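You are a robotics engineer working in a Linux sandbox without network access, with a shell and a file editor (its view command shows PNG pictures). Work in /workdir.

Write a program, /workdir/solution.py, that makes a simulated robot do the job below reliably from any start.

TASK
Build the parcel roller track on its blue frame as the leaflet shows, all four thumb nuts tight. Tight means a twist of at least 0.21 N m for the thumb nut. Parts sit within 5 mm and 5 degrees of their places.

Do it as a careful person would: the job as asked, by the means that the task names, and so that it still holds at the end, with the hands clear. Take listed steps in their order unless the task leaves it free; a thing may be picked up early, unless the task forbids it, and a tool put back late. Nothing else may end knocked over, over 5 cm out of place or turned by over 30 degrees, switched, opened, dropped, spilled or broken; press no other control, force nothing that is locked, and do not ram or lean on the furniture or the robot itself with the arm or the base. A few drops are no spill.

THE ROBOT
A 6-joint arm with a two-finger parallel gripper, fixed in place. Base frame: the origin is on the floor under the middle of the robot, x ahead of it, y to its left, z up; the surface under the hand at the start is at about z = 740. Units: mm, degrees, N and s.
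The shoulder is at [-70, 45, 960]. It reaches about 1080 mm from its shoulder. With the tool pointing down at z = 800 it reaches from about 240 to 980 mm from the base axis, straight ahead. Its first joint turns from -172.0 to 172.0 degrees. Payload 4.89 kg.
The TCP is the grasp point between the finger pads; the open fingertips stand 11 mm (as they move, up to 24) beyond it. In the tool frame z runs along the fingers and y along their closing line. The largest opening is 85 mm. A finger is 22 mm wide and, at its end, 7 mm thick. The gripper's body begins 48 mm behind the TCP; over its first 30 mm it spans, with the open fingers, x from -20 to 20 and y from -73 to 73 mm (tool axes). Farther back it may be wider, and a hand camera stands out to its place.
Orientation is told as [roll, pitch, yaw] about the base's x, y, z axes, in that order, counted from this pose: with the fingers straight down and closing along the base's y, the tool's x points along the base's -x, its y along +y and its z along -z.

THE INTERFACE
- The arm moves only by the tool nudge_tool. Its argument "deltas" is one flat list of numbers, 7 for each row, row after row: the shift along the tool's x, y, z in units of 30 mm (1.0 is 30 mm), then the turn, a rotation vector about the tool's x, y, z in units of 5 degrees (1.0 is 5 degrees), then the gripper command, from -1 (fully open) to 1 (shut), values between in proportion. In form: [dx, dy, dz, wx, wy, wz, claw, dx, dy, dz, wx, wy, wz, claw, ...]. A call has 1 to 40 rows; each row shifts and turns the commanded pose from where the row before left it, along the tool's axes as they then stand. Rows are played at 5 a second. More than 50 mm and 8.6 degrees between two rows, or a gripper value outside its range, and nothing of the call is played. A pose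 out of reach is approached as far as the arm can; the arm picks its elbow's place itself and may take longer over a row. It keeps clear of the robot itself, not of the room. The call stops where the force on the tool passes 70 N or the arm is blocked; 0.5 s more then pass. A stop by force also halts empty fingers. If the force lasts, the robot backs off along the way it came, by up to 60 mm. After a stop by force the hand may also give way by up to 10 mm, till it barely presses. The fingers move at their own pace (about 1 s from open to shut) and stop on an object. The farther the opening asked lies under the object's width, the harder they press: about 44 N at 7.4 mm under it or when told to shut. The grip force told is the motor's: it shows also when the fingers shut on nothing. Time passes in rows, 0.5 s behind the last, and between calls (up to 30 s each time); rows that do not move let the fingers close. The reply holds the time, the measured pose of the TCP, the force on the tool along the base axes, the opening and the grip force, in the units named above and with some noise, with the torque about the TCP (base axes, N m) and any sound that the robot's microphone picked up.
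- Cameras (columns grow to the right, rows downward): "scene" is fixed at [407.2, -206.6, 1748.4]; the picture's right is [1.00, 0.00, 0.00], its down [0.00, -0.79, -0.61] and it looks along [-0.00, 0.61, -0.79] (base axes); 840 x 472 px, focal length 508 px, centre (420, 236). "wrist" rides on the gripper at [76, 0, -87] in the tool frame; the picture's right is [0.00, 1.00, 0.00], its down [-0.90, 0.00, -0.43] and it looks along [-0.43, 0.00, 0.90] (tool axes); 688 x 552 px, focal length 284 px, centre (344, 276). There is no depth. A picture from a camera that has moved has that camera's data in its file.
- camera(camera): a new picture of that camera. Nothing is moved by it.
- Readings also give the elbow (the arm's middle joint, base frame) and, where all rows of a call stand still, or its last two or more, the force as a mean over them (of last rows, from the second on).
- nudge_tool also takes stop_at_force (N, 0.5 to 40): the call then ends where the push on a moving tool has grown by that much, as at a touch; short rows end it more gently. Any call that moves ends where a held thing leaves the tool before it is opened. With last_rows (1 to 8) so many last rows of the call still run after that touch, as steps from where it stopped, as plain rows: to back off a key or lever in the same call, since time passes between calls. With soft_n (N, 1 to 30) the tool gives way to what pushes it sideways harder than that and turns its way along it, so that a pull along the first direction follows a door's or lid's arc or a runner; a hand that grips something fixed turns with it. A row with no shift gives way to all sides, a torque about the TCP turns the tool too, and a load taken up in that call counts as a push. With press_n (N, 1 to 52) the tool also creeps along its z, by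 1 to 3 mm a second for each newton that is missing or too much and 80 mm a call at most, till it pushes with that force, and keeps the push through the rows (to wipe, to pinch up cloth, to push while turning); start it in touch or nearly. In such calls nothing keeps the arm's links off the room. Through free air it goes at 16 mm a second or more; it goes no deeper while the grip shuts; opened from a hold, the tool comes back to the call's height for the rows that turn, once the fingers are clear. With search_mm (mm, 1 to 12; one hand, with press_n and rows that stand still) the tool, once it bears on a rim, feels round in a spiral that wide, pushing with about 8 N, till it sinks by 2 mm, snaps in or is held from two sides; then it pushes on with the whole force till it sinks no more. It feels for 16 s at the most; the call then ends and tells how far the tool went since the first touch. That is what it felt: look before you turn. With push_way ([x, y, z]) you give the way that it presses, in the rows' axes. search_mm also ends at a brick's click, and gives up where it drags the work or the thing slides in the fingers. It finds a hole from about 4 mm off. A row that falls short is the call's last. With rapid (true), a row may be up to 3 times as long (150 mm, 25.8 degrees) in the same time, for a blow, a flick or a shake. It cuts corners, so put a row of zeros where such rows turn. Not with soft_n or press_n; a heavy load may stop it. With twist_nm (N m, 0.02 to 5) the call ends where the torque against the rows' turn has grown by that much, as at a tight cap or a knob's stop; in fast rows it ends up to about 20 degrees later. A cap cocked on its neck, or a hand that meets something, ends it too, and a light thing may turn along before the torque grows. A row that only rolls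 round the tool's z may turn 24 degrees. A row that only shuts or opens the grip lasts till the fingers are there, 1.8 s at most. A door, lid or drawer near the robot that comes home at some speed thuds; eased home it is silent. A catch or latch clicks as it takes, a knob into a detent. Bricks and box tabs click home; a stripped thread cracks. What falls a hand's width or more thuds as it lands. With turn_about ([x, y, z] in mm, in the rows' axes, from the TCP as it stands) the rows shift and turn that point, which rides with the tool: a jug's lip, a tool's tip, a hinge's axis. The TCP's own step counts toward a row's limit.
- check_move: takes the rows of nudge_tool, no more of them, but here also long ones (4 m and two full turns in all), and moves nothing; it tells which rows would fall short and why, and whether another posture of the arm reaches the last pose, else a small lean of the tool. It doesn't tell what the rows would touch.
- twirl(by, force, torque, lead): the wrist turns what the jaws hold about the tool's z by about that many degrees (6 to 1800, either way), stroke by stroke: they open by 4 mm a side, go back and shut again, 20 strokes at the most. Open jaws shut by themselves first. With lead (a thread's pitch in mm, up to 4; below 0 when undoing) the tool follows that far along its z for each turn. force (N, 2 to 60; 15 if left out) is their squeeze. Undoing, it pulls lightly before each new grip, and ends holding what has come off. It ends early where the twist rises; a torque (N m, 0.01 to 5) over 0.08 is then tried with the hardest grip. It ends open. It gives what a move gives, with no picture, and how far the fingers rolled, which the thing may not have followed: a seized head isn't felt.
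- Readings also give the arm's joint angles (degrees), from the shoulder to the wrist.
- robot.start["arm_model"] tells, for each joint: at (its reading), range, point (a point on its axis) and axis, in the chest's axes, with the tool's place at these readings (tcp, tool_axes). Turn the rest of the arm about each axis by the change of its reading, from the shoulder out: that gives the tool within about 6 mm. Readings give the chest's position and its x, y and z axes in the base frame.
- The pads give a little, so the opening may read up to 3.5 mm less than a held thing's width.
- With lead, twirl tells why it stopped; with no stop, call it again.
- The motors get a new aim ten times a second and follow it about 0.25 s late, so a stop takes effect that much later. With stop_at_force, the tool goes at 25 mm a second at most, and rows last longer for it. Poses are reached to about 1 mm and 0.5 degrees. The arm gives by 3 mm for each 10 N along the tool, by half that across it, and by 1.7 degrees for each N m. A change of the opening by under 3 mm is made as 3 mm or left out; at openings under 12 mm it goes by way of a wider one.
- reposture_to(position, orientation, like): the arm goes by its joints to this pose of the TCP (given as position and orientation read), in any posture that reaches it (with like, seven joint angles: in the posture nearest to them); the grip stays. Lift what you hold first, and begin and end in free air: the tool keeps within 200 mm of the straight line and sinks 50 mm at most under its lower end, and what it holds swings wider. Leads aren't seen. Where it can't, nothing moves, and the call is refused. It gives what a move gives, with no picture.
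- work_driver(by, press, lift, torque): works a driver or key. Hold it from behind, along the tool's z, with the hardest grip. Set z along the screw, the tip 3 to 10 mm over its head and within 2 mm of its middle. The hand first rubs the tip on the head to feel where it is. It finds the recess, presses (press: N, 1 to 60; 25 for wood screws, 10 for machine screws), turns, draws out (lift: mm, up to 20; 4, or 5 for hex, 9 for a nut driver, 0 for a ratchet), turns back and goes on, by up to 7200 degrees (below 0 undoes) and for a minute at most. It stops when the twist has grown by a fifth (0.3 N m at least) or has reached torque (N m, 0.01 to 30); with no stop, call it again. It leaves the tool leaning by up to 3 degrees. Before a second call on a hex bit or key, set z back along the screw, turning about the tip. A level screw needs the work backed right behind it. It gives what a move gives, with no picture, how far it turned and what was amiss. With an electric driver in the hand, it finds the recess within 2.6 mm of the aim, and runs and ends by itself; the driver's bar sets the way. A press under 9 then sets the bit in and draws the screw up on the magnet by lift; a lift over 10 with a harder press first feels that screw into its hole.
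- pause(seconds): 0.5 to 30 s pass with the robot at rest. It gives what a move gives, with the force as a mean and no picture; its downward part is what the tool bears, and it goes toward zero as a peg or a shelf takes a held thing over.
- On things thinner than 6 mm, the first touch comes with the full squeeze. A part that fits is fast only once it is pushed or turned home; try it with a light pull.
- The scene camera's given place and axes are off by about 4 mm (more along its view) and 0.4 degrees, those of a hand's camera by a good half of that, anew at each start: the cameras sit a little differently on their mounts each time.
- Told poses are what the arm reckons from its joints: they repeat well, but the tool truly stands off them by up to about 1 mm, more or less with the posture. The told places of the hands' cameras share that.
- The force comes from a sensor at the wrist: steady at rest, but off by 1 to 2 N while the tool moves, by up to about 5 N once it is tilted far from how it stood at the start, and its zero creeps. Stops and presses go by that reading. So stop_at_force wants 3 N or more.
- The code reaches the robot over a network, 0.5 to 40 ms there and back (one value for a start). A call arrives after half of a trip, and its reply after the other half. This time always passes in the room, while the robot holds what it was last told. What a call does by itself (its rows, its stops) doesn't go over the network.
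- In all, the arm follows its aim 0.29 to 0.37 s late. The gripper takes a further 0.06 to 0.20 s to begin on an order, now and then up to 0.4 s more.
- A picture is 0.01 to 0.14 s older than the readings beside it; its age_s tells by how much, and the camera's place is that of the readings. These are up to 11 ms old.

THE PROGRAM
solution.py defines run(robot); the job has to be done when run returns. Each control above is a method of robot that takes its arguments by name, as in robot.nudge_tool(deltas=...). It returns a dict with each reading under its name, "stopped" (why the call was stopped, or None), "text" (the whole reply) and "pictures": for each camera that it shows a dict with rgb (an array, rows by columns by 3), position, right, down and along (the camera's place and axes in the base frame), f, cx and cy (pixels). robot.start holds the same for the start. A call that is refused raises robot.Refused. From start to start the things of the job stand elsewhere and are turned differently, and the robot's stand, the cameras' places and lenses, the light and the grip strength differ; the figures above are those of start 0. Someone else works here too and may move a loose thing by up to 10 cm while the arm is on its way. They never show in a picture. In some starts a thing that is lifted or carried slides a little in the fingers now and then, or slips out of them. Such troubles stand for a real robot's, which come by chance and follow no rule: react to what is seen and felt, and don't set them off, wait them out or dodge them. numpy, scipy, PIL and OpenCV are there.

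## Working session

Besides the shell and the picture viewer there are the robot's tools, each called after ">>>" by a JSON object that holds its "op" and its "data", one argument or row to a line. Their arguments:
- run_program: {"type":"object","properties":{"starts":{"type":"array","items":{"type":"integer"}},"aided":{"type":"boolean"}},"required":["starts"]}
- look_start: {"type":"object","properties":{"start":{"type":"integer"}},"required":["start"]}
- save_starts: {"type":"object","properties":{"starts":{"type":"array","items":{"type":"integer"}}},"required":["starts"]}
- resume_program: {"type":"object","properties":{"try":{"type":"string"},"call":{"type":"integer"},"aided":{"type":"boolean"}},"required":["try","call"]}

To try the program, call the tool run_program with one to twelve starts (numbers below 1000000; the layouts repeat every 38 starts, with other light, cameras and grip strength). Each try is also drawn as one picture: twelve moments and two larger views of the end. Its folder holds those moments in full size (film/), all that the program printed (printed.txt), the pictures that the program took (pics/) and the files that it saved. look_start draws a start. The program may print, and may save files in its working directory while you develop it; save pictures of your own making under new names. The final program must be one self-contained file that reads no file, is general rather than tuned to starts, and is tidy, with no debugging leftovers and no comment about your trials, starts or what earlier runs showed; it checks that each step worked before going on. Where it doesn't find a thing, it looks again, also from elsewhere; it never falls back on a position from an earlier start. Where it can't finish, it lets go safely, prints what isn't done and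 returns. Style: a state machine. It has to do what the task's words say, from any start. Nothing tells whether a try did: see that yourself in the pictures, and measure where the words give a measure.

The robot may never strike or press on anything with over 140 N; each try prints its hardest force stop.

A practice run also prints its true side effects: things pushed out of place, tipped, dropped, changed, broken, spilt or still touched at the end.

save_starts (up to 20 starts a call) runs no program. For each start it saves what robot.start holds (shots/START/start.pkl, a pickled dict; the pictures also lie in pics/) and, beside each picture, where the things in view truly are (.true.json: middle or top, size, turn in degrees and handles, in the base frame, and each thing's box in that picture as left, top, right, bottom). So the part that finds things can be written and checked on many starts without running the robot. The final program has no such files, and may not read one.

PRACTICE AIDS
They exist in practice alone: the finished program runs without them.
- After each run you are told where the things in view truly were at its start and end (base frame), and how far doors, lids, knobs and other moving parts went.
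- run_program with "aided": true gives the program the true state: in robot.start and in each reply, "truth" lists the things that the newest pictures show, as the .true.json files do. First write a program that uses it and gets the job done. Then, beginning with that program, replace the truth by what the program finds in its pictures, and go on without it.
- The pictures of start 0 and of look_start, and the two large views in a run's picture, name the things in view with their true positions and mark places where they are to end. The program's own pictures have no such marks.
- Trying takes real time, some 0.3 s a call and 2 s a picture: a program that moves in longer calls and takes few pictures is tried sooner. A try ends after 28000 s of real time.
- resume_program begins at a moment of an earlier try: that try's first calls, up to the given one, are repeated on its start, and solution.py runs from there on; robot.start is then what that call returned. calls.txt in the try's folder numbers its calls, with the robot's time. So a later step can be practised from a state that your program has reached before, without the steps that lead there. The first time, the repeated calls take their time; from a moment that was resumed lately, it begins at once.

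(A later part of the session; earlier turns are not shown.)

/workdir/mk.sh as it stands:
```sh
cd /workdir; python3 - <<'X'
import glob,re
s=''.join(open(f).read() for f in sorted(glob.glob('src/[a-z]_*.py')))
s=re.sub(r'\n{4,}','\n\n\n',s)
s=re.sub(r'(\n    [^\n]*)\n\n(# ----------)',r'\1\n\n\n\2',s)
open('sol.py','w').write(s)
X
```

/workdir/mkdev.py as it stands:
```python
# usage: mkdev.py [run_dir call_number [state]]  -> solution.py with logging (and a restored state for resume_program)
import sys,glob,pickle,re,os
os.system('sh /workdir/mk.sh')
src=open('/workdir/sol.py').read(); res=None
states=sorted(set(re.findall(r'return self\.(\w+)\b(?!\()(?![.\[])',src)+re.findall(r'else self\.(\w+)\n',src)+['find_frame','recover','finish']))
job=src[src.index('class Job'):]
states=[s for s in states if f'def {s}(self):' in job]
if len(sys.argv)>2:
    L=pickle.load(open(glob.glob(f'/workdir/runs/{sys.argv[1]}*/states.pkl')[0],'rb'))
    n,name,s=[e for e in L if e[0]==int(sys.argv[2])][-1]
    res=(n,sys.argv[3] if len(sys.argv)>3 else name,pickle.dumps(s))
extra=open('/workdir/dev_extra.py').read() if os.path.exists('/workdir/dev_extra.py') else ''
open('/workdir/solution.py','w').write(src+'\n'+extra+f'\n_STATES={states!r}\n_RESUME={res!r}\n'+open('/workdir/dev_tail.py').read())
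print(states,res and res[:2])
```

```bash
cd /workdir; cat src/e_search.py
```

```text
# ------------------------------------------------------------------------------------ search
# Pictures are laid flat on a level over the bench. A template scores each place and heading from
# mean(colour, length, width, x, y), the share of a colour in a rectangle of the shape's own axes.

CELL = 3.0
AGREEMENT = attrgetter("agreement")


def frame_template(mean):
    sides = [mean("blue", 350, 20, 0, y) - mean("blue", 350, 15, 0, 1.5 * y) for y in (-88, 88)]
    ends = [mean("blue", 20, 170, x) - mean("blue", 15, 170, 1.25 * x) for x in (-175, 175)]
    return (2 * sum(sides) + sum(ends)) / 6


def roller_template(colour):
    def template(mean):
        caps = np.min([mean("black", 15, 21, x) - 0.5 * mean("black", 15, 69, x) for x in (-73, 73)], axis=0)
        tube = np.min([mean(colour, 39, 15, x) - 2 * mean("black", 39, 9, x) for x in (-39, 0, 39)], axis=0)
        if colour == "grey":
            shading = [mean("lit", 39, 9, x) - mean("lit", 39, 33, x) for x in (-39, 0, 39)]
            tube = tube * ramp(np.min(shading, axis=0), -0.02, 0.15)
        return np.sqrt(np.maximum(caps, 0)) * tube
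    return template


def bar_template(mean):
    body = np.min([mean("yellow", 78, 15, x) for x in (-120, -40, 40, 120)], axis=0)
    ends = mean("yellow", 15, 15, -168) + mean("yellow", 15, 15, 168)
    sides = mean("yellow", 300, 9, 0, -18) + mean("yellow", 300, 9, 0, 18)
    return body - 0.3 * ends - 0.2 * sides


def nut_template(mean):
    return mean("red", 27, 27) - mean("red", 63, 63)


def stop_template(mean):
    return np.sqrt(abs(mean("green", 99, 9) * mean("green", 9, 9))) - 0.5 * mean("green", 135, 33)


def plate_template(mean):
    return 2 * mean("green", 99, 81) - 1.5 * mean("green", 129, 111)


def block_template(mean):
    return 2 * mean("brown", 117, 57) - 2 * mean("brown", 147, 87)


def cradle_template(mean):
    rails = [mean("brown", 321, 15, 0, y) - mean("brown", 321, 15, 0, 1.3 * y) for y in (-88, 88)]
    ends = [mean("brown", 15, 15, x, y) - mean("brown", 45, 15, 1.26 * x, y)
            for x in (-153, 153) for y in (-88, 88)]
    return sum(rails) / 3 + sum(ends) / 12


def leaflet_template(mean):
    """The page's bright lower edge, with drawings behind it."""
    def edge(length, x):
        return ramp(mean("lit", length, 9, x, 9) - mean("lit", length, 9, x, -3), 0, 0.5)

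    page = np.mean([edge(69, x) for x in range(-175, 176, 70)], axis=0) * mean("grey", 420, 21, 0, 12)
    drawings = np.min([mean("ink", 135, 99, x, 90) for x in (-135, 0, 135)], axis=0)
    return (page - 0.2 * edge(27, -228) - 0.2 * edge(27, 228)) * ramp(drawings, 0, 0.06)


@dataclass
class Search:
    """How a shape is looked for: the level and headings to try, how it may rest, and the spare guesses."""
    template: object
    level: float
    headings: range
    least: float
    height: float
    spread: tuple
    each_view: bool = False
    stances: tuple = ()
    spare: int = 4


SEARCHES = {
    FRAME: Search(frame_template, 25, range(0, 180, 3), 0.3, 0, (20, 20, 0.5, 0.05, 0.05, 3)),
    BRAKE: Search(roller_template("orange"), 24, range(0, 180, 4), 0.15, 18, (8, 8, 5, 0, 2, 4), True),
    STEEL: Search(roller_template("grey"), 24, range(0, 180, 4), 0.15, 18, (8, 8, 5, 0, 2, 4), True),
    BAR: Search(bar_template, 12, range(0, 180, 3), 0.25, 10, (10, 10, 0.3, 0.1, 0.05, 3), True),
    NUT: Search(nut_template, 12, range(1), 0.25, 9, (8, 8, 0.3, 0.1, 0.1, 20), True),
    STOP: Search(stop_template, 70, range(0, 180, 4), 0.2, 50.5, (10, 10, 0.1, 1, 0.1, 5)),
    STOP_STAND: Search(block_template, 10, range(0, 180, 4), 0.3, 0, (10, 10, 0.1, 0, 0, 5)),
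    CRADLE: Search(cradle_template, 15, range(0, 180, 3), 0.3, 0, (10, 10, 0.1, 0, 0, 3), spare=0),
    LEAFLET: Search(leaflet_template, 2, range(0, 360, 2), 0.3, 0, (18, 8, 0.1, 0, 0, 3)),
}
FALLEN = {
    **{shape: replace(SEARCHES[shape], spread=(10, 10, 10, 0, 8, 6),
                      stances=[turn(y=pitch) for pitch in (0, -14, 14)]) for shape in ROLLERS},
    BAR: replace(SEARCHES[BAR], spread=(10, 10, 10, 10, 5, 5),
                 stances=[turn(y=pitch) @ turn(x=roll) for pitch in (0, -8, 8) for roll in (0, 90)]),
    NUT: replace(SEARCHES[NUT], spread=(8, 8, 8, 15, 15, 15),
                 stances=[turn(), turn(x=180), *(turn(z=yaw) @ turn(y=90) for yaw in range(0, 360, 45))]),
    STOP: Search(plate_template, 8, range(0, 180, 6), 0.2, 4, (10,) * 6,
                 stances=[turn(x=-90), *(turn(*tilt) @ turn(x=90) for tilt in [(0, 0), *circle(30, 4)])]),
}


def overhead(views, colour, centre, cells, level):
    """A colour as seen from above on a level, the steepest views counting most."""
    ticks = CELL * np.arange(-cells, cells + 1)
    points = np.dstack(np.broadcast_arrays(centre[0] + ticks, centre[1] + ticks[:, None], BENCH_Z + level))
    total = weights = 0
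    for view in views:
        pixels, sight = view.project(points), view.pose[:3, 3] - points
        weight = sample(view.clear, pixels) * (sight[..., 2] / norm(sight, axis=2)) ** 2
        total = total + weight * sample(cv2.GaussianBlur(view.map(colour), (0, 0), 1), pixels)
        weights = weights + weight
    return np.float32(total / np.maximum(weights, 0.15))


def peaks(shape, search, views, centre, radius, lift):
    """Where the template answers within the radius, as rows of (score, x, y, lift, heading)."""
    cells = int((radius + norm(shape.half[:2]) + 30) / CELL)
    layer = lru_cache(None)(lambda colour: overhead(views, colour, centre, cells, search.level + lift))
    size, rows = (2 * cells + 1,) * 2, []
    for angle in search.headings:
        spin = cv2.getRotationMatrix2D((cells, cells), angle, 1)
        turned = lru_cache(None)(lambda colour: cv2.warpAffine(layer(colour), spin, size))

        def mean(colour, length, width, x=0, y=0):
            window = int(length / CELL) | 1, int(width / CELL) | 1
            return np.roll(cv2.blur(turned(colour), window), (-round(y / CELL), -round(x / CELL)), (0, 1))

        score = search.template(mean)
        for i, j in np.argwhere((score > search.least) & (score == cv2.dilate(score, np.ones((9, 9))))):
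            offset = apply(turn(z=angle), ((j - cells) * CELL, (i - cells) * CELL, 0))[:2]
            if norm(offset) < radius:
                rows.append((score[i, j], *(centre[:2] + offset), lift, angle))
    return rows


def guesses(shape, views, centre, radius, fallen=False):
    """Rough poses of the shape within the radius, with their scores, the likeliest first."""
    search, rows = (FALLEN if fallen else SEARCHES)[shape], []
    for lift in (0, 22, 45, 68) if fallen else (0,):
        if search.each_view and len(views) > 1:
            for view in views:
                rows += [row for row in peaks(shape, search, [view], view.pose[:2, 3], 380, lift)
                         if norm(row[1:3] - centre[:2]) < radius]
        else:
            rows += peaks(shape, search, views, centre, radius, lift)
    kept = []
    for score, x, y, lift, angle in sorted(rows, reverse=True):
        pose = shift(x, y, BENCH_Z + search.height + lift) @ turn(z=angle)
        if not any(overlap(shape, pose, other) for _, other in kept):
            kept.append((score, pose))
    return kept


def on_bench(pose):
    return shift(*pose[:2, 3], BENCH_Z) @ turn(z=heading(pose))


def levelled(pose):
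    return shift(z=pose[2, 3] - BENCH_Z) @ on_bench(pose)


def overlap(shape, pose, other):
    """Whether two poses of a shape are too alike to be two things."""
    offset = apply(inv(on_bench(other)), pose[:3, 3])
    parallel = shape is NUT or abs(wrap(heading(pose) - heading(other), 180)) < 20
    return parallel and (abs(offset[:2]) < np.maximum(shape.half[:2] * (0.3, 1), 14)).all()


def same_sight(view, guess, thing):
    """Whether a guess is only the thing itself, taken to lie on another level."""
    sight = guess[:3, 3] - view.pose[:3, 3]
    return overlap(thing.shape, shift(*sight * (thing.place[2] - guess[2, 3]) / sight[2]) @ guess, thing.pose)


def sloped(guess, view, angle):
    """A long part's pose swung toward the camera by an angle, and moved till it looks as before."""
    eye = view.pose[:3, 3]
    rays = unit(apply(guess, [(-CAP_END, 0, 0), (CAP_END, 0, 0)]) - eye)
    axis = apply(turn(*angle * unit(np.cross(*rays))), guess[:3, 0])
    depths = np.linalg.lstsq(rays.T * (-1, 1), 2 * CAP_END * axis, rcond=None)[0]
    yaw, pitch = np.degrees([np.arctan2(axis[1], axis[0]), -np.arcsin(axis[2])])
    return shift(*eye + depths @ rays / 2) @ turn(z=yaw) @ turn(y=pitch)


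def laid(shape, pose):
    """The nearest pose in which a shape rests on the bench."""
    if shape in ROLLERS:
        pose = levelled(pose)
    elif shape is NUT and abs(pose[2, 2]) < 0.7:
        pose = max((pose @ turn(z=yaw) for yaw in range(0, 360, 45)), key=lambda option: option[2, 0])
    up = pose[2, :3]
    off = np.cross(np.sign(up) * (abs(up) == abs(up).max()), up)
    pose = pose @ turn(*unit(off) * np.degrees(np.arcsin(norm(off))))
    return shift(z=BENCH_Z - apply(pose, shape.hull.corners)[:, 2].min()) @ pose


def rests(shape, pose):
    error = gap(pose, laid(shape, pose))
    return norm(error[:3]) < 1.5 and norm(error[3:]) < 2


def lies_flat(part):
    return part.shape is STOP and abs(part.pose[2, 1]) > 0.7


def sliding(shape, pose, play):
    """The spread of a part that can only slide and swivel on what it lies on."""
    upright = pose[2, :3] ** 2
    return np.r_[play * (1 - upright) + 0.05, (20 if shape is NUT else play / 2) * upright + 0.02]


def best_views(shape, pose, views):
    """The few views that show a shape in this pose most fully and from nearest."""
    def worth(view):
        shown = sample(view.clear, view.project(apply(pose, shape.solids[0].wire))).mean()
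        return shown / norm(view.pose[:3, 3] - pose[:3, 3]) ** 2

    return sorted(views, key=worth)[-4:]


def confirm(thing, views, others, spread):
    """Fits a thing that should be just where it is thought to be."""
    return fit(thing.shape, thing.pose, best_views(thing.shape, thing.pose, views), spread, (4, 2, 2), others)


def settle(shape, guess, views, others, spread, persist=True):
    """Fits a shape from a rough guess; if it persists, it tries again beside a middling fit."""
    def attempt(start):
        rough = fit(shape, start, views, spread, (10, 6, 4), others)
        return fit(shape, rough.pose, views, spread, (3, 2), others)

    views = best_views(shape, guess, views)
    others = [thing for thing in others if norm(thing.place - guess[:3, 3]) < 450]
    best = max(attempt(guess), fit(shape, guess, views, spread, (4, 3, 2), others), key=AGREEMENT)
    for axis, sign in itertools.product((1, 5, 0), (1, -1)):
        if persist and 0.3 < best.agreement < 0.75:
            best = max(best, attempt(best.pose @ step(sign * spread[axis] * np.eye(6)[axis])), key=AGREEMENT)
    return best


def convincing(shape, result):
    return result.agreement > (0.65 if shape is BAR else 0.55) and result.marks > (30 if shape is NUT else 60)


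def occupied(shape, pose, things):
    """Whether one of the parts among the things takes up that room."""
    core = apply(pose, np.outer((-0.6, 0, 0.6), shape.half * (1, 0, 0)))
    return any(thing.distance(core) < 0 for thing in things if thing.shape in PARTS)


def accept(shape, results, others):
    """The things that the convincing fits stand for, the best first."""
    found = []
    for result in sorted(results, key=lambda result: -result.agreement - 0.06 * rests(shape, result.pose)):
        pose = result.pose
        if convincing(shape, result) and not occupied(shape, pose, found + others):
            if rests(shape, pose):
                pose = laid(shape, pose)
            elif norm(gap(levelled(pose), pose)) < 1.8:
                pose = levelled(pose)
            found.append(Thing(shape, pose))
    return found


def find(shape, views, centre, radius, others, most):
    """The things of a shape that stand as usual within the radius, besides the others."""
    search, known, results = SEARCHES[shape], [thing for thing in others if thing.shape is shape], []
    for _, guess in guesses(shape, views, centre, radius)[:most + len(known) + search.spare]:
        if not any(overlap(shape, guess, thing.pose) for thing in known):
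            stand = [Thing(STOP_STAND, on_bench(guess))] if shape is STOP else []
            results.append(settle(shape, guess, views, others + stand, search.spread))
    return accept(shape, results, others)[:most]


def find_fallen(shape, views, others, most):
    """The things of a shape that lie anyhow, besides the others: spotted in one view, fitted to all.

    The end stop may also stand upright on the bare bench.
    """
    search, spotted, results = FALLEN[shape], [], []
    for view in views:
        new = [guess for _, guess in guesses(shape, [view], view.pose[:3, 3], 330, fallen=True)
               if not any(thing.shape is shape and same_sight(view, guess, thing) for thing in others)]
        starts = [guess @ stance for guess in new[:most + 1] for stance in search.stances]
        if shape in ROLLERS:
            starts += [sloped(guess, view, angle) for guess in new[:most + 3] for angle in (-26, -13, 13, 26)]
        spotted += [settle(shape, start, [view], others, search.spread, persist=False) for start in starts]
    if shape is STOP:
        for _, upright in guesses(shape, views, views[0].pose[:3, 3], 800)[:2]:
            spotted.append(settle(shape, laid(shape, upright), views, others, SEARCHES[shape].spread))
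    for thing in accept(shape, spotted, others)[:most + 3]:
        for start in thing.pose, *(levelled(thing.pose) @ stance for stance in search.stances):
            results.append(settle(shape, start, views, others, search.spread, persist=False))
            flat = laid(shape, results[-1].pose)
            if abs(flat[2, 3] - results[-1].pose[2, 3]) < 8:
                results.append(settle(shape, flat, views, others, sliding(shape, flat, 8), persist=False))
    return [replace(thing, fallen=True) for thing in accept(shape, results, others)[:most]]
```

```bash
cd /workdir; (echo "_SIM_LIMIT = 2200; _P = {'brake roller':.25,'steel roller':.15,'guide bar':.5,'thumb nut':.4,'end stop':.8}"; cat drop_extra.py) > dev_extra.py; python3 mkdev.py
```

```text
['approach', 'calibrate', 'carry', 'check', 'choose', 'drag', 'find_frame', 'finish', 'lift', 'park', 'recover', 'set_in', 'start_thread', 'survey', 'take', 'tighten'] None
```

>>> {"op": "run_program", "data": {
  "starts": [224,225,226,227,278,279,280,281,282,283],
  "aided": true
}}

```text
start 224: the program ran to its end; ended at 815 s after 357 calls; force stops 0; side effects: track roller1 on the floor; picture: runs/058_start224/film.png
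truly, at the start (base frame, mm): steel roller middle [866.0, 485.0, 757.0], turned 155.0 degrees; steel roller middle [442.0, 216.0, 754.0], turned -171.0 degrees; steel roller middle [686.0, 477.0, 763.0], turned -4.0 degrees; brake roller middle [782.0, 470.0, 763.0], turned -4.0 degrees; steel roller middle [639.0, 481.0, 763.0], turned -4.0 degrees; steel roller middle [734.0, 474.0, 763.0], turned -4.0 degrees; brake roller middle [543.0, 488.0, 763.0], turned -4.0 degrees; guide bar middle [560.0, -102.0, 750.0], turned -5.0 degrees; guide bar middle [554.0, -161.0, 750.0], turned 2.0 degrees; end stop middle [574.0, -240.0, 790.0], turned -110.0 degrees; thumb nut middle [409.0, -6.0, 749.0], turned -109.0 degrees; thumb nut middle [786.0, -355.0, 749.0], turned 123.0 degrees; thumb nut middle [573.0, -22.0, 749.0], turned 78.0 degrees; thumb nut middle [668.0, -329.0, 749.0], turned 141.0 degrees; roller cradle middle [686.0, 477.0, 754.0], turned -4.0 degrees
truly, at the end (base frame, mm): steel roller middle [591.0, 79.0, 775.0], turned -90.0 degrees; steel roller middle [591.0, 217.0, 775.0], turned -90.0 degrees; brake roller middle [591.0, 125.0, 775.0], turned -90.0 degrees; steel roller middle [591.0, 263.0, 775.0], turned -90.0 degrees; steel roller middle [590.0, 171.0, 775.0], turned -90.0 degrees; brake roller middle [591.0, -12.0, 775.0], turned -90.0 degrees; guide bar middle [560.0, -102.0, 750.0], turned -5.0 degrees; guide bar middle [554.0, -161.0, 750.0], turned 2.0 degrees; end stop middle [574.0, -240.0, 790.0], turned -110.0 degrees; thumb nut middle [409.0, -6.0, 749.0], turned -109.0 degrees; thumb nut middle [786.0, -355.0, 749.0], turned 123.0 degrees; thumb nut middle [449.0, 25.0, 749.0], turned 84.0 degrees; thumb nut middle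 [668.0, -329.0, 749.0], turned 141.0 degrees; leaflet middle [892.0, 131.0, 873.0], turned -88.0 degrees; roller cradle middle [686.0, 477.0, 754.0], turned -4.0 degrees; slotted block middle [574.0, -240.0, 755.0], turned -110.0 degrees
choose: no steel roller can be taken
choose: no steel roller can be taken
choose: no steel roller can be taken
choose: no steel roller can be taken
Not fitted: steel roller, guide bar, guide bar, thumb nut, thumb nut, thumb nut, thumb nut, end stop
END sim 814s real 1147s cpu 349 calls 357 pics 143

start 225: the program ran to its end; ended at 995 s after 586 calls; force stops 0; side effects: none; picture: runs/058_start225/film.png
truly, at the start (base frame, mm): steel roller middle [938.0, -257.0, 754.0], turned 176.0 degrees; steel roller middle [666.0, 2.0, 763.0], turned -47.0 degrees; steel roller middle [732.0, -68.0, 763.0], turned -47.0 degrees; brake roller middle [798.0, -138.0, 763.0], turned -47.0 degrees; steel roller middle [699.0, -33.0, 763.0], turned -47.0 degrees; steel roller middle [765.0, -103.0, 763.0], turned -47.0 degrees; brake roller middle [409.0, -218.0, 754.0], turned -61.0 degrees; guide bar middle [213.0, -714.0, 750.0], turned 144.0 degrees; guide bar middle [273.0, -550.0, 750.0], turned -46.0 degrees; end stop middle [282.0, -659.0, 790.0], turned -131.0 degrees; thumb nut middle [177.0, -550.0, 749.0], turned -5.0 degrees; thumb nut middle [281.0, -436.0, 749.0], turned -51.0 degrees; thumb nut middle [442.0, -314.0, 749.0], turned -83.0 degrees; thumb nut middle [178.0, -381.0, 749.0], turned 98.0 degrees; roller cradle middle [732.0, -68.0, 754.0], turned -47.0 degrees
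truly, at the end (base frame, mm): steel roller middle [441.0, -394.0, 775.0], turned -135.0 degrees; steel roller middle [603.0, -231.0, 775.0], turned -135.0 degrees; steel roller middle [538.0, -297.0, 775.0], turned -135.0 degrees; brake roller middle [506.0, -328.0, 775.0], turned -135.0 degrees; steel roller middle [571.0, -264.0, 775.0], turned -135.0 degrees; steel roller middle [473.0, -362.0, 775.0], turned -135.0 degrees; brake roller middle [408.0, -426.0, 775.0], turned 45.0 degrees; guide bar middle [444.0, -267.0, 795.0], turned -135.0 degrees; guide bar middle [568.0, -391.0, 795.0], turned 45.0 degrees; end stop middle [382.0, -452.0, 794.0], turned -135.0 degrees; thumb nut middle [486.0, -472.0, 821.0], turned -8.0 degrees; thumb nut middle [525.0, -185.0, 821.0], turned 38.0 degrees; thumb nut middle [362.0, -348.0, 821.0], turned 172.0 degrees; thumb nut middle [649.0, -310.0, 821.0], turned 37.0 degrees; leaflet middle [681.0, -583.0, 873.0], turned -120.0 degrees; roller cradle middle [732.0, -68.0, 754.0], turned -47.0 degrees
The track is built and its four thumb nuts are tight.
END sim 995s real 999s cpu 159 calls 586 pics 197

start 226: the program ran to its end; ended at 737 s after 433 calls; force stops 0; side effects: none; picture: runs/058_start226/film.png
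truly, at the start (base frame, mm): steel roller middle [396.0, 880.0, 754.0], turned 85.0 degrees; steel roller middle [110.0, 659.0, 763.0], turned 47.0 degrees; steel roller middle [175.0, 729.0, 763.0], turned 47.0 degrees; brake roller middle [241.0, 799.0, 763.0], turned 47.0 degrees; steel roller middle [143.0, 694.0, 763.0], turned 47.0 degrees; steel roller middle [298.0, 354.0, 754.0], turned -138.0 degrees; brake roller middle [397.0, 478.0, 754.0], turned 68.0 degrees; guide bar middle [600.0, 327.0, 750.0], turned 40.0 degrees; guide bar middle [657.0, 312.0, 750.0], turned 46.0 degrees; end stop middle [743.0, 268.0, 790.0], turned -52.0 degrees; thumb nut middle [890.0, 371.0, 749.0], turned -74.0 degrees; thumb nut middle [766.0, 102.0, 749.0], turned 57.0 degrees; thumb nut middle [525.0, 165.0, 749.0], turned -33.0 degrees; thumb nut middle [606.0, 120.0, 749.0], turned -83.0 degrees
truly, at the end (base frame, mm): steel roller middle [499.0, 405.0, 775.0], turned 135.0 degrees; steel roller middle [337.0, 568.0, 775.0], turned -45.0 degrees; steel roller middle [402.0, 503.0, 775.0], turned -45.0 degrees; brake roller middle [532.0, 373.0, 775.0], turned -45.0 degrees; steel roller middle [370.0, 535.0, 775.0], turned -45.0 degrees; steel roller middle [467.0, 438.0, 775.0], turned -45.0 degrees; brake roller middle [435.0, 471.0, 775.0], turned -45.0 degrees; guide bar middle [372.0, 408.0, 795.0], turned 135.0 degrees; guide bar middle [496.0, 533.0, 795.0], turned 135.0 degrees; end stop middle [558.0, 346.0, 794.0], turned -45.0 degrees; thumb nut middle [454.0, 327.0, 821.0], turned -52.0 degrees; thumb nut middle [416.0, 614.0, 821.0], turned 127.0 degrees; thumb nut middle [291.0, 489.0, 821.0], turned -53.0 degrees; thumb nut middle [578.0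, 451.0, 821.0], turned -97.0 degrees; leaflet middle [663.0, 699.0, 873.0], turned -39.0 degrees; slotted block middle [743.0, 268.0, 755.0], turned -52.0 degrees
The track is built and its four thumb nuts are tight.
END sim 737s real 711s cpu 83 calls 433 pics 134

start 227: the program ran to its end; ended at 865 s after 520 calls; force stops 0; side effects: none; picture: runs/058_start227/film.png
truly, at the start (base frame, mm): steel roller middle [885.0, 573.0, 754.0], turned -108.0 degrees; steel roller middle [508.0, 589.0, 763.0], turned 1.0 degrees; steel roller middle [815.0, 336.0, 754.0], turned -2.0 degrees; brake roller middle [699.0, 593.0, 763.0], turned 1.0 degrees; steel roller middle [556.0, 590.0, 763.0], turned 1.0 degrees; steel roller middle [651.0, 592.0, 763.0], turned 1.0 degrees; brake roller middle [460.0, 588.0, 763.0], turned 1.0 degrees; guide bar middle [644.0, -21.0, 750.0], turned 179.0 degrees; guide bar middle [615.0, -68.0, 750.0], turned 1.0 degrees; end stop middle [688.0, -136.0, 790.0], turned -94.0 degrees; thumb nut middle [539.0, -253.0, 749.0], turned -47.0 degrees; thumb nut middle [633.0, 168.0, 749.0], turned 31.0 degrees; thumb nut middle [598.0, -238.0, 749.0], turned 97.0 degrees; thumb nut middle [477.0, -120.0, 749.0], turned -172.0 degrees; slotted block middle [688.0, -136.0, 755.0], turned -94.0 degrees
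truly, at the end (base frame, mm): steel roller middle [640.0, 133.0, 775.0], turned -90.0 degrees; steel roller middle [640.0, 363.0, 775.0], turned -90.0 degrees; steel roller middle [640.0, 180.0, 775.0], turned -90.0 degrees; brake roller middle [640.0, 88.0, 775.0], turned -90.0 degrees; steel roller middle [640.0, 318.0, 775.0], turned -90.0 degrees; steel roller middle [640.0, 272.0, 775.0], turned -90.0 degrees; brake roller middle [640.0, 225.0, 775.0], turned -90.0 degrees; guide bar middle [729.0, 225.0, 795.0], turned -90.0 degrees; guide bar middle [553.0, 225.0, 795.0], turned 90.0 degrees; end stop middle [639.0, 50.0, 794.0], turned 90.0 degrees; thumb nut middle [728.0, 110.0, 821.0], turned -98.0 degrees; thumb nut middle [552.0, 110.0, 821.0], turned -52.0 degrees; thumb nut middle [728.0, 340.0, 821.0], turned 38.0 degrees; thumb nut middle [552.0, 340.0, 821.0], turned -142.0 degrees; leaflet middle [958.0, 243.0, 873.0], turned -94.0 degrees; slotted block middle [687.0, -140.0, 755.0], turned -96.0 degrees
take: the fingers closed to 0 mm on the thumb nut
The track is built and its four thumb nuts are tight.
END sim 864s real 896s cpu 137 calls 520 pics 170

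start 278: the program ran to its end; ended at 914 s after 566 calls; force stops 0; side effects: none; picture: runs/058_start278/film.png
truly, at the start (base frame, mm): steel roller middle [762.0, 467.0, 763.0], turned -2.0 degrees; steel roller middle [523.0, 474.0, 763.0], turned -2.0 degrees; steel roller middle [619.0, 471.0, 763.0], turned -2.0 degrees; brake roller middle [912.0, 508.0, 754.0], turned 6.0 degrees; steel roller middle [680.0, 143.0, 754.0], turned 168.0 degrees; steel roller middle [667.0, 469.0, 763.0], turned -2.0 degrees; brake roller middle [475.0, 475.0, 763.0], turned -2.0 degrees; guide bar middle [624.0, -126.0, 750.0], turned -3.0 degrees; guide bar middle [816.0, -195.0, 750.0], turned -173.0 degrees; end stop middle [653.0, -291.0, 790.0], turned -98.0 degrees; thumb nut middle [446.0, 112.0, 749.0], turned -127.0 degrees; thumb nut middle [499.0, -347.0, 749.0], turned 86.0 degrees; thumb nut middle [455.0, 183.0, 749.0], turned -2.0 degrees; thumb nut middle [634.0, -23.0, 749.0], turned -106.0 degrees; roller cradle middle [619.0, 471.0, 754.0], turned -2.0 degrees
truly, at the end (base frame, mm): steel roller middle [640.0, 80.0, 775.0], turned -90.0 degrees; steel roller middle [640.0, 264.0, 775.0], turned -90.0 degrees; steel roller middle [640.0, 217.0, 775.0], turned -90.0 degrees; brake roller middle [641.0, -13.0, 775.0], turned 90.0 degrees; steel roller middle [641.0, 33.0, 775.0], turned 90.0 degrees; steel roller middle [641.0, 171.0, 775.0], turned -90.0 degrees; brake roller middle [640.0, 125.0, 775.0], turned 90.0 degrees; guide bar middle [729.0, 125.0, 795.0], turned 90.0 degrees; guide bar middle [552.0, 125.0, 795.0], turned -90.0 degrees; end stop middle [639.0, -49.0, 794.0], turned -90.0 degrees; thumb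 nut middle [728.0, 240.0, 821.0], turned 82.0 degrees; thumb nut middle [728.0, 10.0, 821.0], turned 128.0 degrees; thumb nut middle [552.0, 10.0, 821.0], turned 38.0 degrees; thumb nut middle [552.0, 240.0, 821.0], turned 172.0 degrees; leaflet middle [929.0, 107.0, 873.0], turned -93.0 degrees; roller cradle middle [619.0, 471.0, 754.0], turned -2.0 degrees
The track is built and its four thumb nuts are tight.
END sim 914s real 889s cpu 114 calls 566 pics 178

start 279: the program ran to its end; ended at 787 s after 495 calls; force stops 0; side effects: none; picture: runs/058_start279/film.png
truly, at the start (base frame, mm): steel roller middle [313.0, 912.0, 754.0], turned 31.0 degrees; steel roller middle [266.0, 418.0, 754.0], turned -137.0 degrees; steel roller middle [163.0, 703.0, 763.0], turned 42.0 degrees; brake roller middle [234.0, 767.0, 763.0], turned 42.0 degrees; steel roller middle [409.0, 489.0, 754.0], turned 177.0 degrees; steel roller middle [199.0, 735.0, 763.0], turned 42.0 degrees; brake roller middle [57.0, 607.0, 763.0], turned 42.0 degrees; guide bar middle [612.0, 311.0, 750.0], turned 43.0 degrees; guide bar middle [632.0, 267.0, 750.0], turned 45.0 degrees; end stop middle [679.0, 161.0, 790.0], turned -59.0 degrees; thumb nut middle [526.0, 430.0, 749.0], turned -155.0 degrees; thumb nut middle [408.0, 262.0, 749.0], turned 124.0 degrees; thumb nut middle [590.0, 81.0, 749.0], turned 179.0 degrees; thumb nut middle [486.0, 134.0, 749.0], turned 72.0 degrees; roller cradle middle [163.0, 703.0, 754.0], turned 42.0 degrees
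truly, at the end (base frame, mm): steel roller middle [500.0, 406.0, 775.0], turned -45.0 degrees; steel roller middle [468.0, 438.0, 775.0], turned 135.0 degrees; steel roller middle [337.0, 568.0, 775.0], turned -45.0 degrees; brake roller middle [435.0, 470.0, 775.0], turned -45.0 degrees; steel roller middle [402.0, 503.0, 775.0], turned -45.0 degrees; steel roller middle [370.0, 536.0, 775.0], turned -45.0 degrees; brake roller middle [533.0, 372.0, 775.0], turned -45.0 degrees; guide bar middle [497.0, 533.0, 795.0], turned 135.0 degrees; guide bar middle [372.0, 408.0, 795.0], turned 135.0 degrees; end stop middle [557.0, 347.0, 794.0], turned -45.0 degrees; thumb nut middle [454.0, 327.0, 821.0], turned 83.0 degrees; thumb nut middle [291.0, 489.0, 821.0], turned 37.0 degrees; thumb nut middle [578.0, 451.0, 821.0], turned 172.0 degrees; thumb nut middle [416.0, 614.0, 821.0], turned -52.0 degrees; leaflet middle [691.0, 640.0, 873.0], turned -48.0 degrees; roller cradle middle [163.0, 703.0, 754.0], turned 42.0 degrees
The track is built and its four thumb nuts are tight.
END sim 786s real 809s cpu 102 calls 495 pics 159

start 280: the program ran to its end; ended at 1286 s after 722 calls; force stops 0; side effects: none; picture: runs/058_start280/film.png
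truly, at the start (base frame, mm): steel roller middle [367.0, 890.0, 754.0], turned 101.0 degrees; steel roller middle [88.0, 710.0, 763.0], turned 39.0 degrees; steel roller middle [163.0, 770.0, 763.0], turned 39.0 degrees; brake roller middle [237.0, 830.0, 763.0], turned 39.0 degrees; steel roller middle [314.0, 516.0, 754.0], turned -92.0 degrees; steel roller middle [200.0, 800.0, 763.0], turned 39.0 degrees; brake roller middle [51.0, 680.0, 763.0], turned 39.0 degrees; guide bar middle [503.0, 286.0, 750.0], turned -134.0 degrees; guide bar middle [660.0, 346.0, 750.0], turned -130.0 degrees; end stop middle [692.0, 255.0, 790.0], turned -48.0 degrees; thumb nut middle [551.0, 100.0, 749.0], turned -123.0 degrees; thumb nut middle [602.0, 165.0, 749.0], turned 82.0 degrees; thumb nut middle [680.0, 66.0, 749.0], turned -88.0 degrees; thumb nut middle [492.0, 192.0, 749.0], turned -68.0 degrees; leaflet middle [559.0, 661.0, 873.0], turned -50.0 degrees; roller cradle middle [163.0, 770.0, 754.0], turned 39.0 degrees
truly, at the end (base frame, mm): 
lift: stopped in row 8: the held thing left the tool; the commanded pose is now th
choose: no end stop can be taken
choose: no end stop can be taken
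choose: no end stop can be taken
Not fitted: end stop
END sim 1286s real 1231s cpu 227 calls 722 pics 263

start 281: the program ran to its end; ended at 826 s after 478 calls; force stops 0; side effects: none; picture: runs/058_start281/film.png
truly, at the start (base frame, mm): steel roller middle [715.0, 572.0, 763.0], turned -2.0 degrees; steel roller middle [476.0, 578.0, 763.0], turned -2.0 degrees; steel roller middle [571.0, 575.0, 763.0], turned -2.0 degrees; brake roller middle [586.0, 266.0, 754.0], turned 168.0 degrees; steel roller middle [524.0, 577.0, 763.0], turned -2.0 degrees; steel roller middle [619.0, 574.0, 763.0], turned -2.0 degrees; brake roller middle [428.0, 579.0, 763.0], turned -2.0 degrees; guide bar middle [630.0, -13.0, 750.0], turned -1.0 degrees; guide bar middle [555.0, -53.0, 750.0], turned 0.0 degrees; end stop middle [674.0, -135.0, 790.0], turned -103.0 degrees; thumb nut middle [389.0, 82.0, 749.0], turned 65.0 degrees; thumb nut middle [656.0, -272.0, 749.0], turned -56.0 degrees; thumb nut middle [640.0, 124.0, 749.0], turned -49.0 degrees; thumb nut middle [428.0, 144.0, 749.0], turned -145.0 degrees; roller cradle middle [571.0, 575.0, 754.0], turned -2.0 degrees
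truly, at the end (base frame, mm): steel roller middle [591.0, 133.0, 775.0], turned -90.0 degrees; steel roller middle [589.0, 363.0, 775.0], turned -90.0 degrees; steel roller middle [591.0, 271.0, 775.0], turned -90.0 degrees; brake roller middle [590.0, 225.0, 775.0], turned 90.0 degrees; steel roller middle [591.0, 317.0, 775.0], turned -90.0 degrees; steel roller middle [588.0, 179.0, 775.0], turned -90.0 degrees; brake roller middle [589.0, 87.0, 775.0], turned -90.0 degrees; guide bar middle [678.0, 225.0, 795.0], turned 90.0 degrees; guide bar middle [503.0, 225.0, 795.0], turned 90.0 degrees; end stop middle [589.0, 51.0, 794.0], turned -90.0 degrees; thumb nut middle [502.0, 340.0, 821.0], turned 82.0 degrees; thumb nut middle [678.0, 110.0, 821.0], turned -8.0 degrees; thumb nut middle [678.0, 340.0, 821.0], turned -142.0 degrees; thumb nut middle [502.0, 110.0, 821.0], turned -98.0 degrees; leaflet middle [890.0, 258.0, 873.0], turned -82.0 degrees; roller cradle middle [571.0, 576.0, 754.0], turned -2.0 degrees
The track is built and its four thumb nuts are tight.
END sim 826s real 832s cpu 132 calls 478 pics 155

start 282: the program ran to its end; ended at 1071 s after 635 calls; force stops 0; side effects: none; picture: runs/058_start282/film.png
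truly, at the start (base frame, mm): steel roller middle [836.0, 355.0, 754.0], turned 76.0 degrees; steel roller middle [505.0, 304.0, 763.0], turned 2.0 degrees; steel roller middle [601.0, 307.0, 763.0], turned 2.0 degrees; brake roller middle [788.0, 258.0, 758.0], turned -87.0 degrees; steel roller middle [553.0, 306.0, 763.0], turned 2.0 degrees; steel roller middle [649.0, 309.0, 763.0], turned 2.0 degrees; brake roller middle [458.0, 303.0, 763.0], turned 2.0 degrees; guide bar middle [547.0, -242.0, 750.0], turned -5.0 degrees; guide bar middle [554.0, -310.0, 750.0], turned -6.0 degrees; end stop middle [651.0, -405.0, 790.0], turned -85.0 degrees; thumb nut middle [475.0, -399.0, 749.0], turned 36.0 degrees; thumb nut middle [628.0, -27.0, 749.0], turned -130.0 degrees; thumb nut middle [466.0, -82.0, 749.0], turned -129.0 degrees; thumb nut middle [757.0, -348.0, 749.0], turned 59.0 degrees; roller cradle middle [601.0, 307.0, 754.0], turned 2.0 degrees
truly, at the end (base frame, mm): steel roller middle [590.0, 67.0, 775.0], turned 90.0 degrees; steel roller middle [591.0, 113.0, 775.0], turned -90.0 degrees; steel roller middle [590.0, -71.0, 775.0], turned -90.0 degrees; brake roller middle [590.0, -163.0, 775.0], turned -90.0 degrees; steel roller middle [590.0, 21.0, 775.0], turned 90.0 degrees; steel roller middle [591.0, -117.0, 775.0], turned -90.0 degrees; brake roller middle [591.0, -25.0, 775.0], turned -90.0 degrees; guide bar middle [502.0, -25.0, 795.0], turned -90.0 degrees; guide bar middle [678.0, -26.0, 795.0], turned 90.0 degrees; end stop middle [589.0, -200.0, 794.0], turned -90.0 degrees; thumb nut middle [678.0, 90.0, 821.0], turned -52.0 degrees; thumb nut middle [678.0, -140.0, 821.0], turned 127.0 degrees; thumb nut middle [502.0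, 90.0, 821.0], turned -7.0 degrees; thumb nut middle [502.0, -140.0, 821.0], turned 83.0 degrees; leaflet middle [882.0, -74.0, 873.0], turned -87.0 degrees; roller cradle middle [601.0, 307.0, 754.0], turned 2.0 degrees
The track is built and its four thumb nuts are tight.
END sim 1071s real 1091s cpu 175 calls 635 pics 211

start 283: the program ran to its end; ended at 1312 s after 744 calls; force stops 0; side effects: none; picture: runs/058_start283/film.png
truly, at the start (base frame, mm): steel roller middle [311.0, 810.0, 757.0], turned 114.0 degrees; steel roller middle [68.0, 603.0, 763.0], turned 41.0 degrees; steel roller middle [140.0, 667.0, 763.0], turned 41.0 degrees; brake roller middle [211.0, 730.0, 763.0], turned 41.0 degrees; steel roller middle [104.0, 635.0, 763.0], turned 41.0 degrees; steel roller middle [175.0, 698.0, 763.0], turned 41.0 degrees; brake roller middle [32.0, 572.0, 763.0], turned 41.0 degrees; guide bar middle [511.0, 240.0, 750.0], turned 48.0 degrees; guide bar middle [716.0, 301.0, 750.0], turned 44.0 degrees; end stop middle [692.0, 108.0, 790.0], turned -65.0 degrees; thumb nut middle [367.0, 307.0, 749.0], turned 144.0 degrees; thumb nut middle [573.0, 17.0, 749.0], turned 12.0 degrees; thumb nut middle [525.0, 75.0, 749.0], turned -179.0 degrees; thumb nut middle [543.0, 159.0, 749.0], turned 150.0 degrees; slotted block middle [692.0, 108.0, 755.0], turned -65.0 degrees
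truly, at the end (base frame, mm): steel roller middle [299.0, 465.0, 775.0], turned 135.0 degrees; steel roller middle [267.0, 497.0, 775.0], turned -45.0 degrees; steel roller middle [397.0, 367.0, 775.0], turned -45.0 degrees; brake roller middle [462.0, 303.0, 775.0], turned -45.0 degrees; steel roller middle [332.0, 433.0, 775.0], turned -45.0 degrees; steel roller middle [429.0, 335.0, 775.0], turned -45.0 degrees; brake roller middle [365.0, 400.0, 775.0], turned -45.0 degrees; guide bar middle [302.0, 338.0, 795.0], turned 135.0 degrees; guide bar middle [427.0, 462.0, 795.0], turned 135.0 degrees; end stop middle [487.0, 276.0, 794.0], turned -45.0 degrees; thumb nut middle [508.0, 380.0, 821.0], turned 173.0 degrees; thumb nut middle [383.0, 256.0, 821.0], turned 172.0 degrees; thumb nut middle [221.0, 419.0, 821.0], turned -142.0 degrees; thumb nut middle [345.0, 543.0, 821.0], turned -7.0 degrees; leaflet middle [637.0, 581.0, 873.0], turned -41.0 degrees; roller cradle middle [140.0, 667.0, 754.0], turned 41.0 degrees
approach: the guide bar isn't where it was
The track is built and its four thumb nuts are tight.
END sim 1312s real 1239s cpu 212 calls 744 pics 258
```

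```bash
cd /workdir; cp keep/sol_057.py solution.py; grep -n -B14 -A6 'DROP' runs/058_start224/log.txt | tail -28 | cut -c1-170; echo; tail -42 runs/058_start280/log.txt | cut -c1-170
```

```text
18-[82s #39 pic17 cpu29] recover thumb nut [147. -16.  44.]
19-[84s #40 pic17 cpu29] survey thumb nut [147. -16.  44.]
20-      review thumb nut [-1.42 -0.78  0.   -0.   -0.   -5.46] agree 0.09 0.09/253
21-      fallen thumb nut [146. -20.   9.] 15 up [0. 0. 1.] agree 0.96
22-[117s #62 pic28 cpu45] choose thumb nut [147. -16.  44.]
23-[117s #62 pic28 cpu46] approach thumb nut [146. -20.   9.]
--
130-[307s #176 pic60 cpu58] check steel roller [-46.   0.  57.]
131-      in_seat steel roller [ 0.55 -0.03  0.35 -0.    0.01  0.04] agree 0.85 0.93/154
132-[308s #178 pic61 cpu58] choose steel roller [-46.   0.  57.]
133-[308s #178 pic61 cpu58] approach steel roller [ -91. -147.   15.]
134-      follow steel roller True [ 0.09 -0.17 -0.    0.   -0.    0.14] agree 0.85/150
135-      follow steel roller True [ 0.37  0.41 -0.02  0.   -0.   -0.11] agree 0.86/154
136-[315s #182 pic63 cpu59] take steel roller [ -91. -148.   14.]
137-      #184 nudge_tool {'stop_at_force': 8} rows=10 z=770.5 F=[0.1, -0.1, -0.4] T=[0.02, 0.04, 0.02] w=38.0 
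138-      feel touch=False left=1.0 before [ 0.28  0.25 -0.86  0.06  0.03 -0.09] after [ 0.35 -0.24 -1.09  0.08  0.04 -0.12]
139-[322s #186 pic63 cpu59] lift steel roller [ -91. -148.   14.]
140-      #187 nudge_tool {'stop_at_force': 20} rows=8 z=805.1 F=[0.2, -0.3, -2.6] T=[0.05, 0.05, 0.01] w=27.6 
141-      feel touch=False left=0.4 before [ 0.29 -0.28 -0.99  0.06  0.03 -0.09] after [-0.03 -0.2  -0.47  0.06  0.03 -0.09]
142-      pic64 in hand True [ 0.01 -0.06 -0.1   0.   -0.16  0.08] agree 0.91/96 w=27.6 F=[0.1, -0.2, -2.8]
143-[325s #189 pic64 cpu59] carry steel roller [ -91. -148.   49.]
144:carry: the arm stopped on its way: DROP: the held thing left the tool
145-[328s #190 pic64 cpu59] recover steel roller [ -91. -148.   49.]
146-[329s #191 pic64 cpu59] survey steel roller [ -91. -148.   49.]
147-      review steel roller [-0.27  0.22  0.01  0.    0.    0.6 ] agree 0.04 0.09/520
148-[414s #227 pic82 cpu133] choose steel roller [ -91. -148.   49.]
149-[414s #227 pic82 cpu133] approach steel roller [-360.  276.   17.]
150-      follow steel roller True [-0.03 -0.15 -0.01 -0.   -0.    0.  ] agree 0.95/150

[1062s #609 pic212 cpu186] choose end stop [280.  21.   3.]
[1062s #609 pic212 cpu186] approach end stop [279.  39.   5.]
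      follow end stop True [ 0.37 -0.04 -0.16  0.    0.22  0.  ] agree 0.98/146
      follow end stop True [-0.06 -2.32  0.22  0.01 -0.1  -0.08] agree 0.99/146
[1084s #614 pic214 cpu187] choose end stop [280.  39.   3.]
[1084s #614 pic214 cpu187] drag end stop [280.  39.   3.]
      #616 nudge_tool {'stop_at_force': 5} rows=10 z=768.7 F=[0.0, -0.4, 1.8] T=[0.06, -0.03, 0.03] w=45.2 stopped in row 10: touch
      feel touch=True left=2.7 before [-0.11  0.39 -0.06  0.05 -0.14 -0.05] after [ 0.14  0.2  -2.68 -0.04 -0.17 -0.06]
      #617 nudge_tool {'press_n': 10} rows=4 z=768.6 F=[1.6, 2.6, 8.5] T=[-0.03, 0.09, -0.01] w=45.6 
[1093s #618 pic214 cpu188] survey end stop [280.  39.   3.]
      review end stop [-2.46  0.02  1.8   0.01  0.34 -0.  ] agree 0.31 0.31/566
      fallen end stop [281.  21.   5.] 90 up [-0.  1. -0.] agree 0.72
[1127s #640 pic225 cpu204] choose end stop [280.  39.   3.]
[1127s #640 pic225 cpu205] approach end stop [281.  21.   5.]
      follow end stop True [-0.01 -0.04 -0.45  0.    0.04  0.  ] agree 1.00/146
      follow end stop True [ 0.49 -2.08  0.27  0.36  0.01 -0.51] agree 0.99/146
[1150s #645 pic227 cpu205] choose end stop [280.  21.   3.]
[1150s #645 pic227 cpu206] drag end stop [280.  21.   3.]
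      #647 nudge_tool {'stop_at_force': 5} rows=10 z=768.5 F=[-0.3, 0.1, 1.2] T=[0.01, -0.05, 0.05] w=45.2 stopped in row 10: touch
      feel touch=True left=2.7 before [ 0.15 -0.09  0.07 -0.17  0.01  0.  ] after [-0.66 -0.67 -2.71 -0.11  0.01  0.01]
      #648 nudge_tool {'press_n': 10} rows=4 z=768.6 F=[-1.3, -2.1, 9.7] T=[0.03, 0.02, 0.01] w=45.6 
[1159s #649 pic227 cpu206] survey end stop [280.  21.   3.]
      review end stop [ 3.29  0.05 -0.25  0.   -0.42  0.  ] agree 0.38 0.38/531
      fallen end stop [280.  39.   5.] 90 up [ 0.  1. -0.] agree 0.63
[1193s #671 pic238 cpu222] choose end stop [280.  21.   3.]
[1193s #671 pic238 cpu223] approach end stop [280.  39.   5.]
      follow end stop True [ 0.15 -0.04 -0.14  0.    0.29  0.  ] agree 1.00/146
      follow end stop True [ 0.36 -2.05  0.19  0.95 -0.3  -0.51] agree 0.99/146
[1215s #676 pic240 cpu223] choose end stop [280.  39.   3.]
choose: no end stop can be taken
[1215s #676 pic240 cpu223] recover end stop [280.  39.   3.]
[1215s #676 pic240 cpu223] survey end stop [280.  39.   3.]
[1248s #698 pic251 cpu225] choose end stop [280.  39.   3.]
choose: no end stop can be taken
[1248s #698 pic251 cpu225] recover end stop [280.  39.   3.]
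[1248s #698 pic251 cpu225] survey end stop [280.  39.   3.]
[1282s #720 pic262 cpu226] choose end stop [280.  39.   3.]
choose: no end stop can be taken
[1282s #720 pic262 cpu226] recover end stop [280.  39.   3.]
[1282s #720 pic262 cpu226] finish end stop [280.  39.   3.]
Not fitted: end stop
END sim 1286s real 1231s cpu 227 calls 722 pics 263
```

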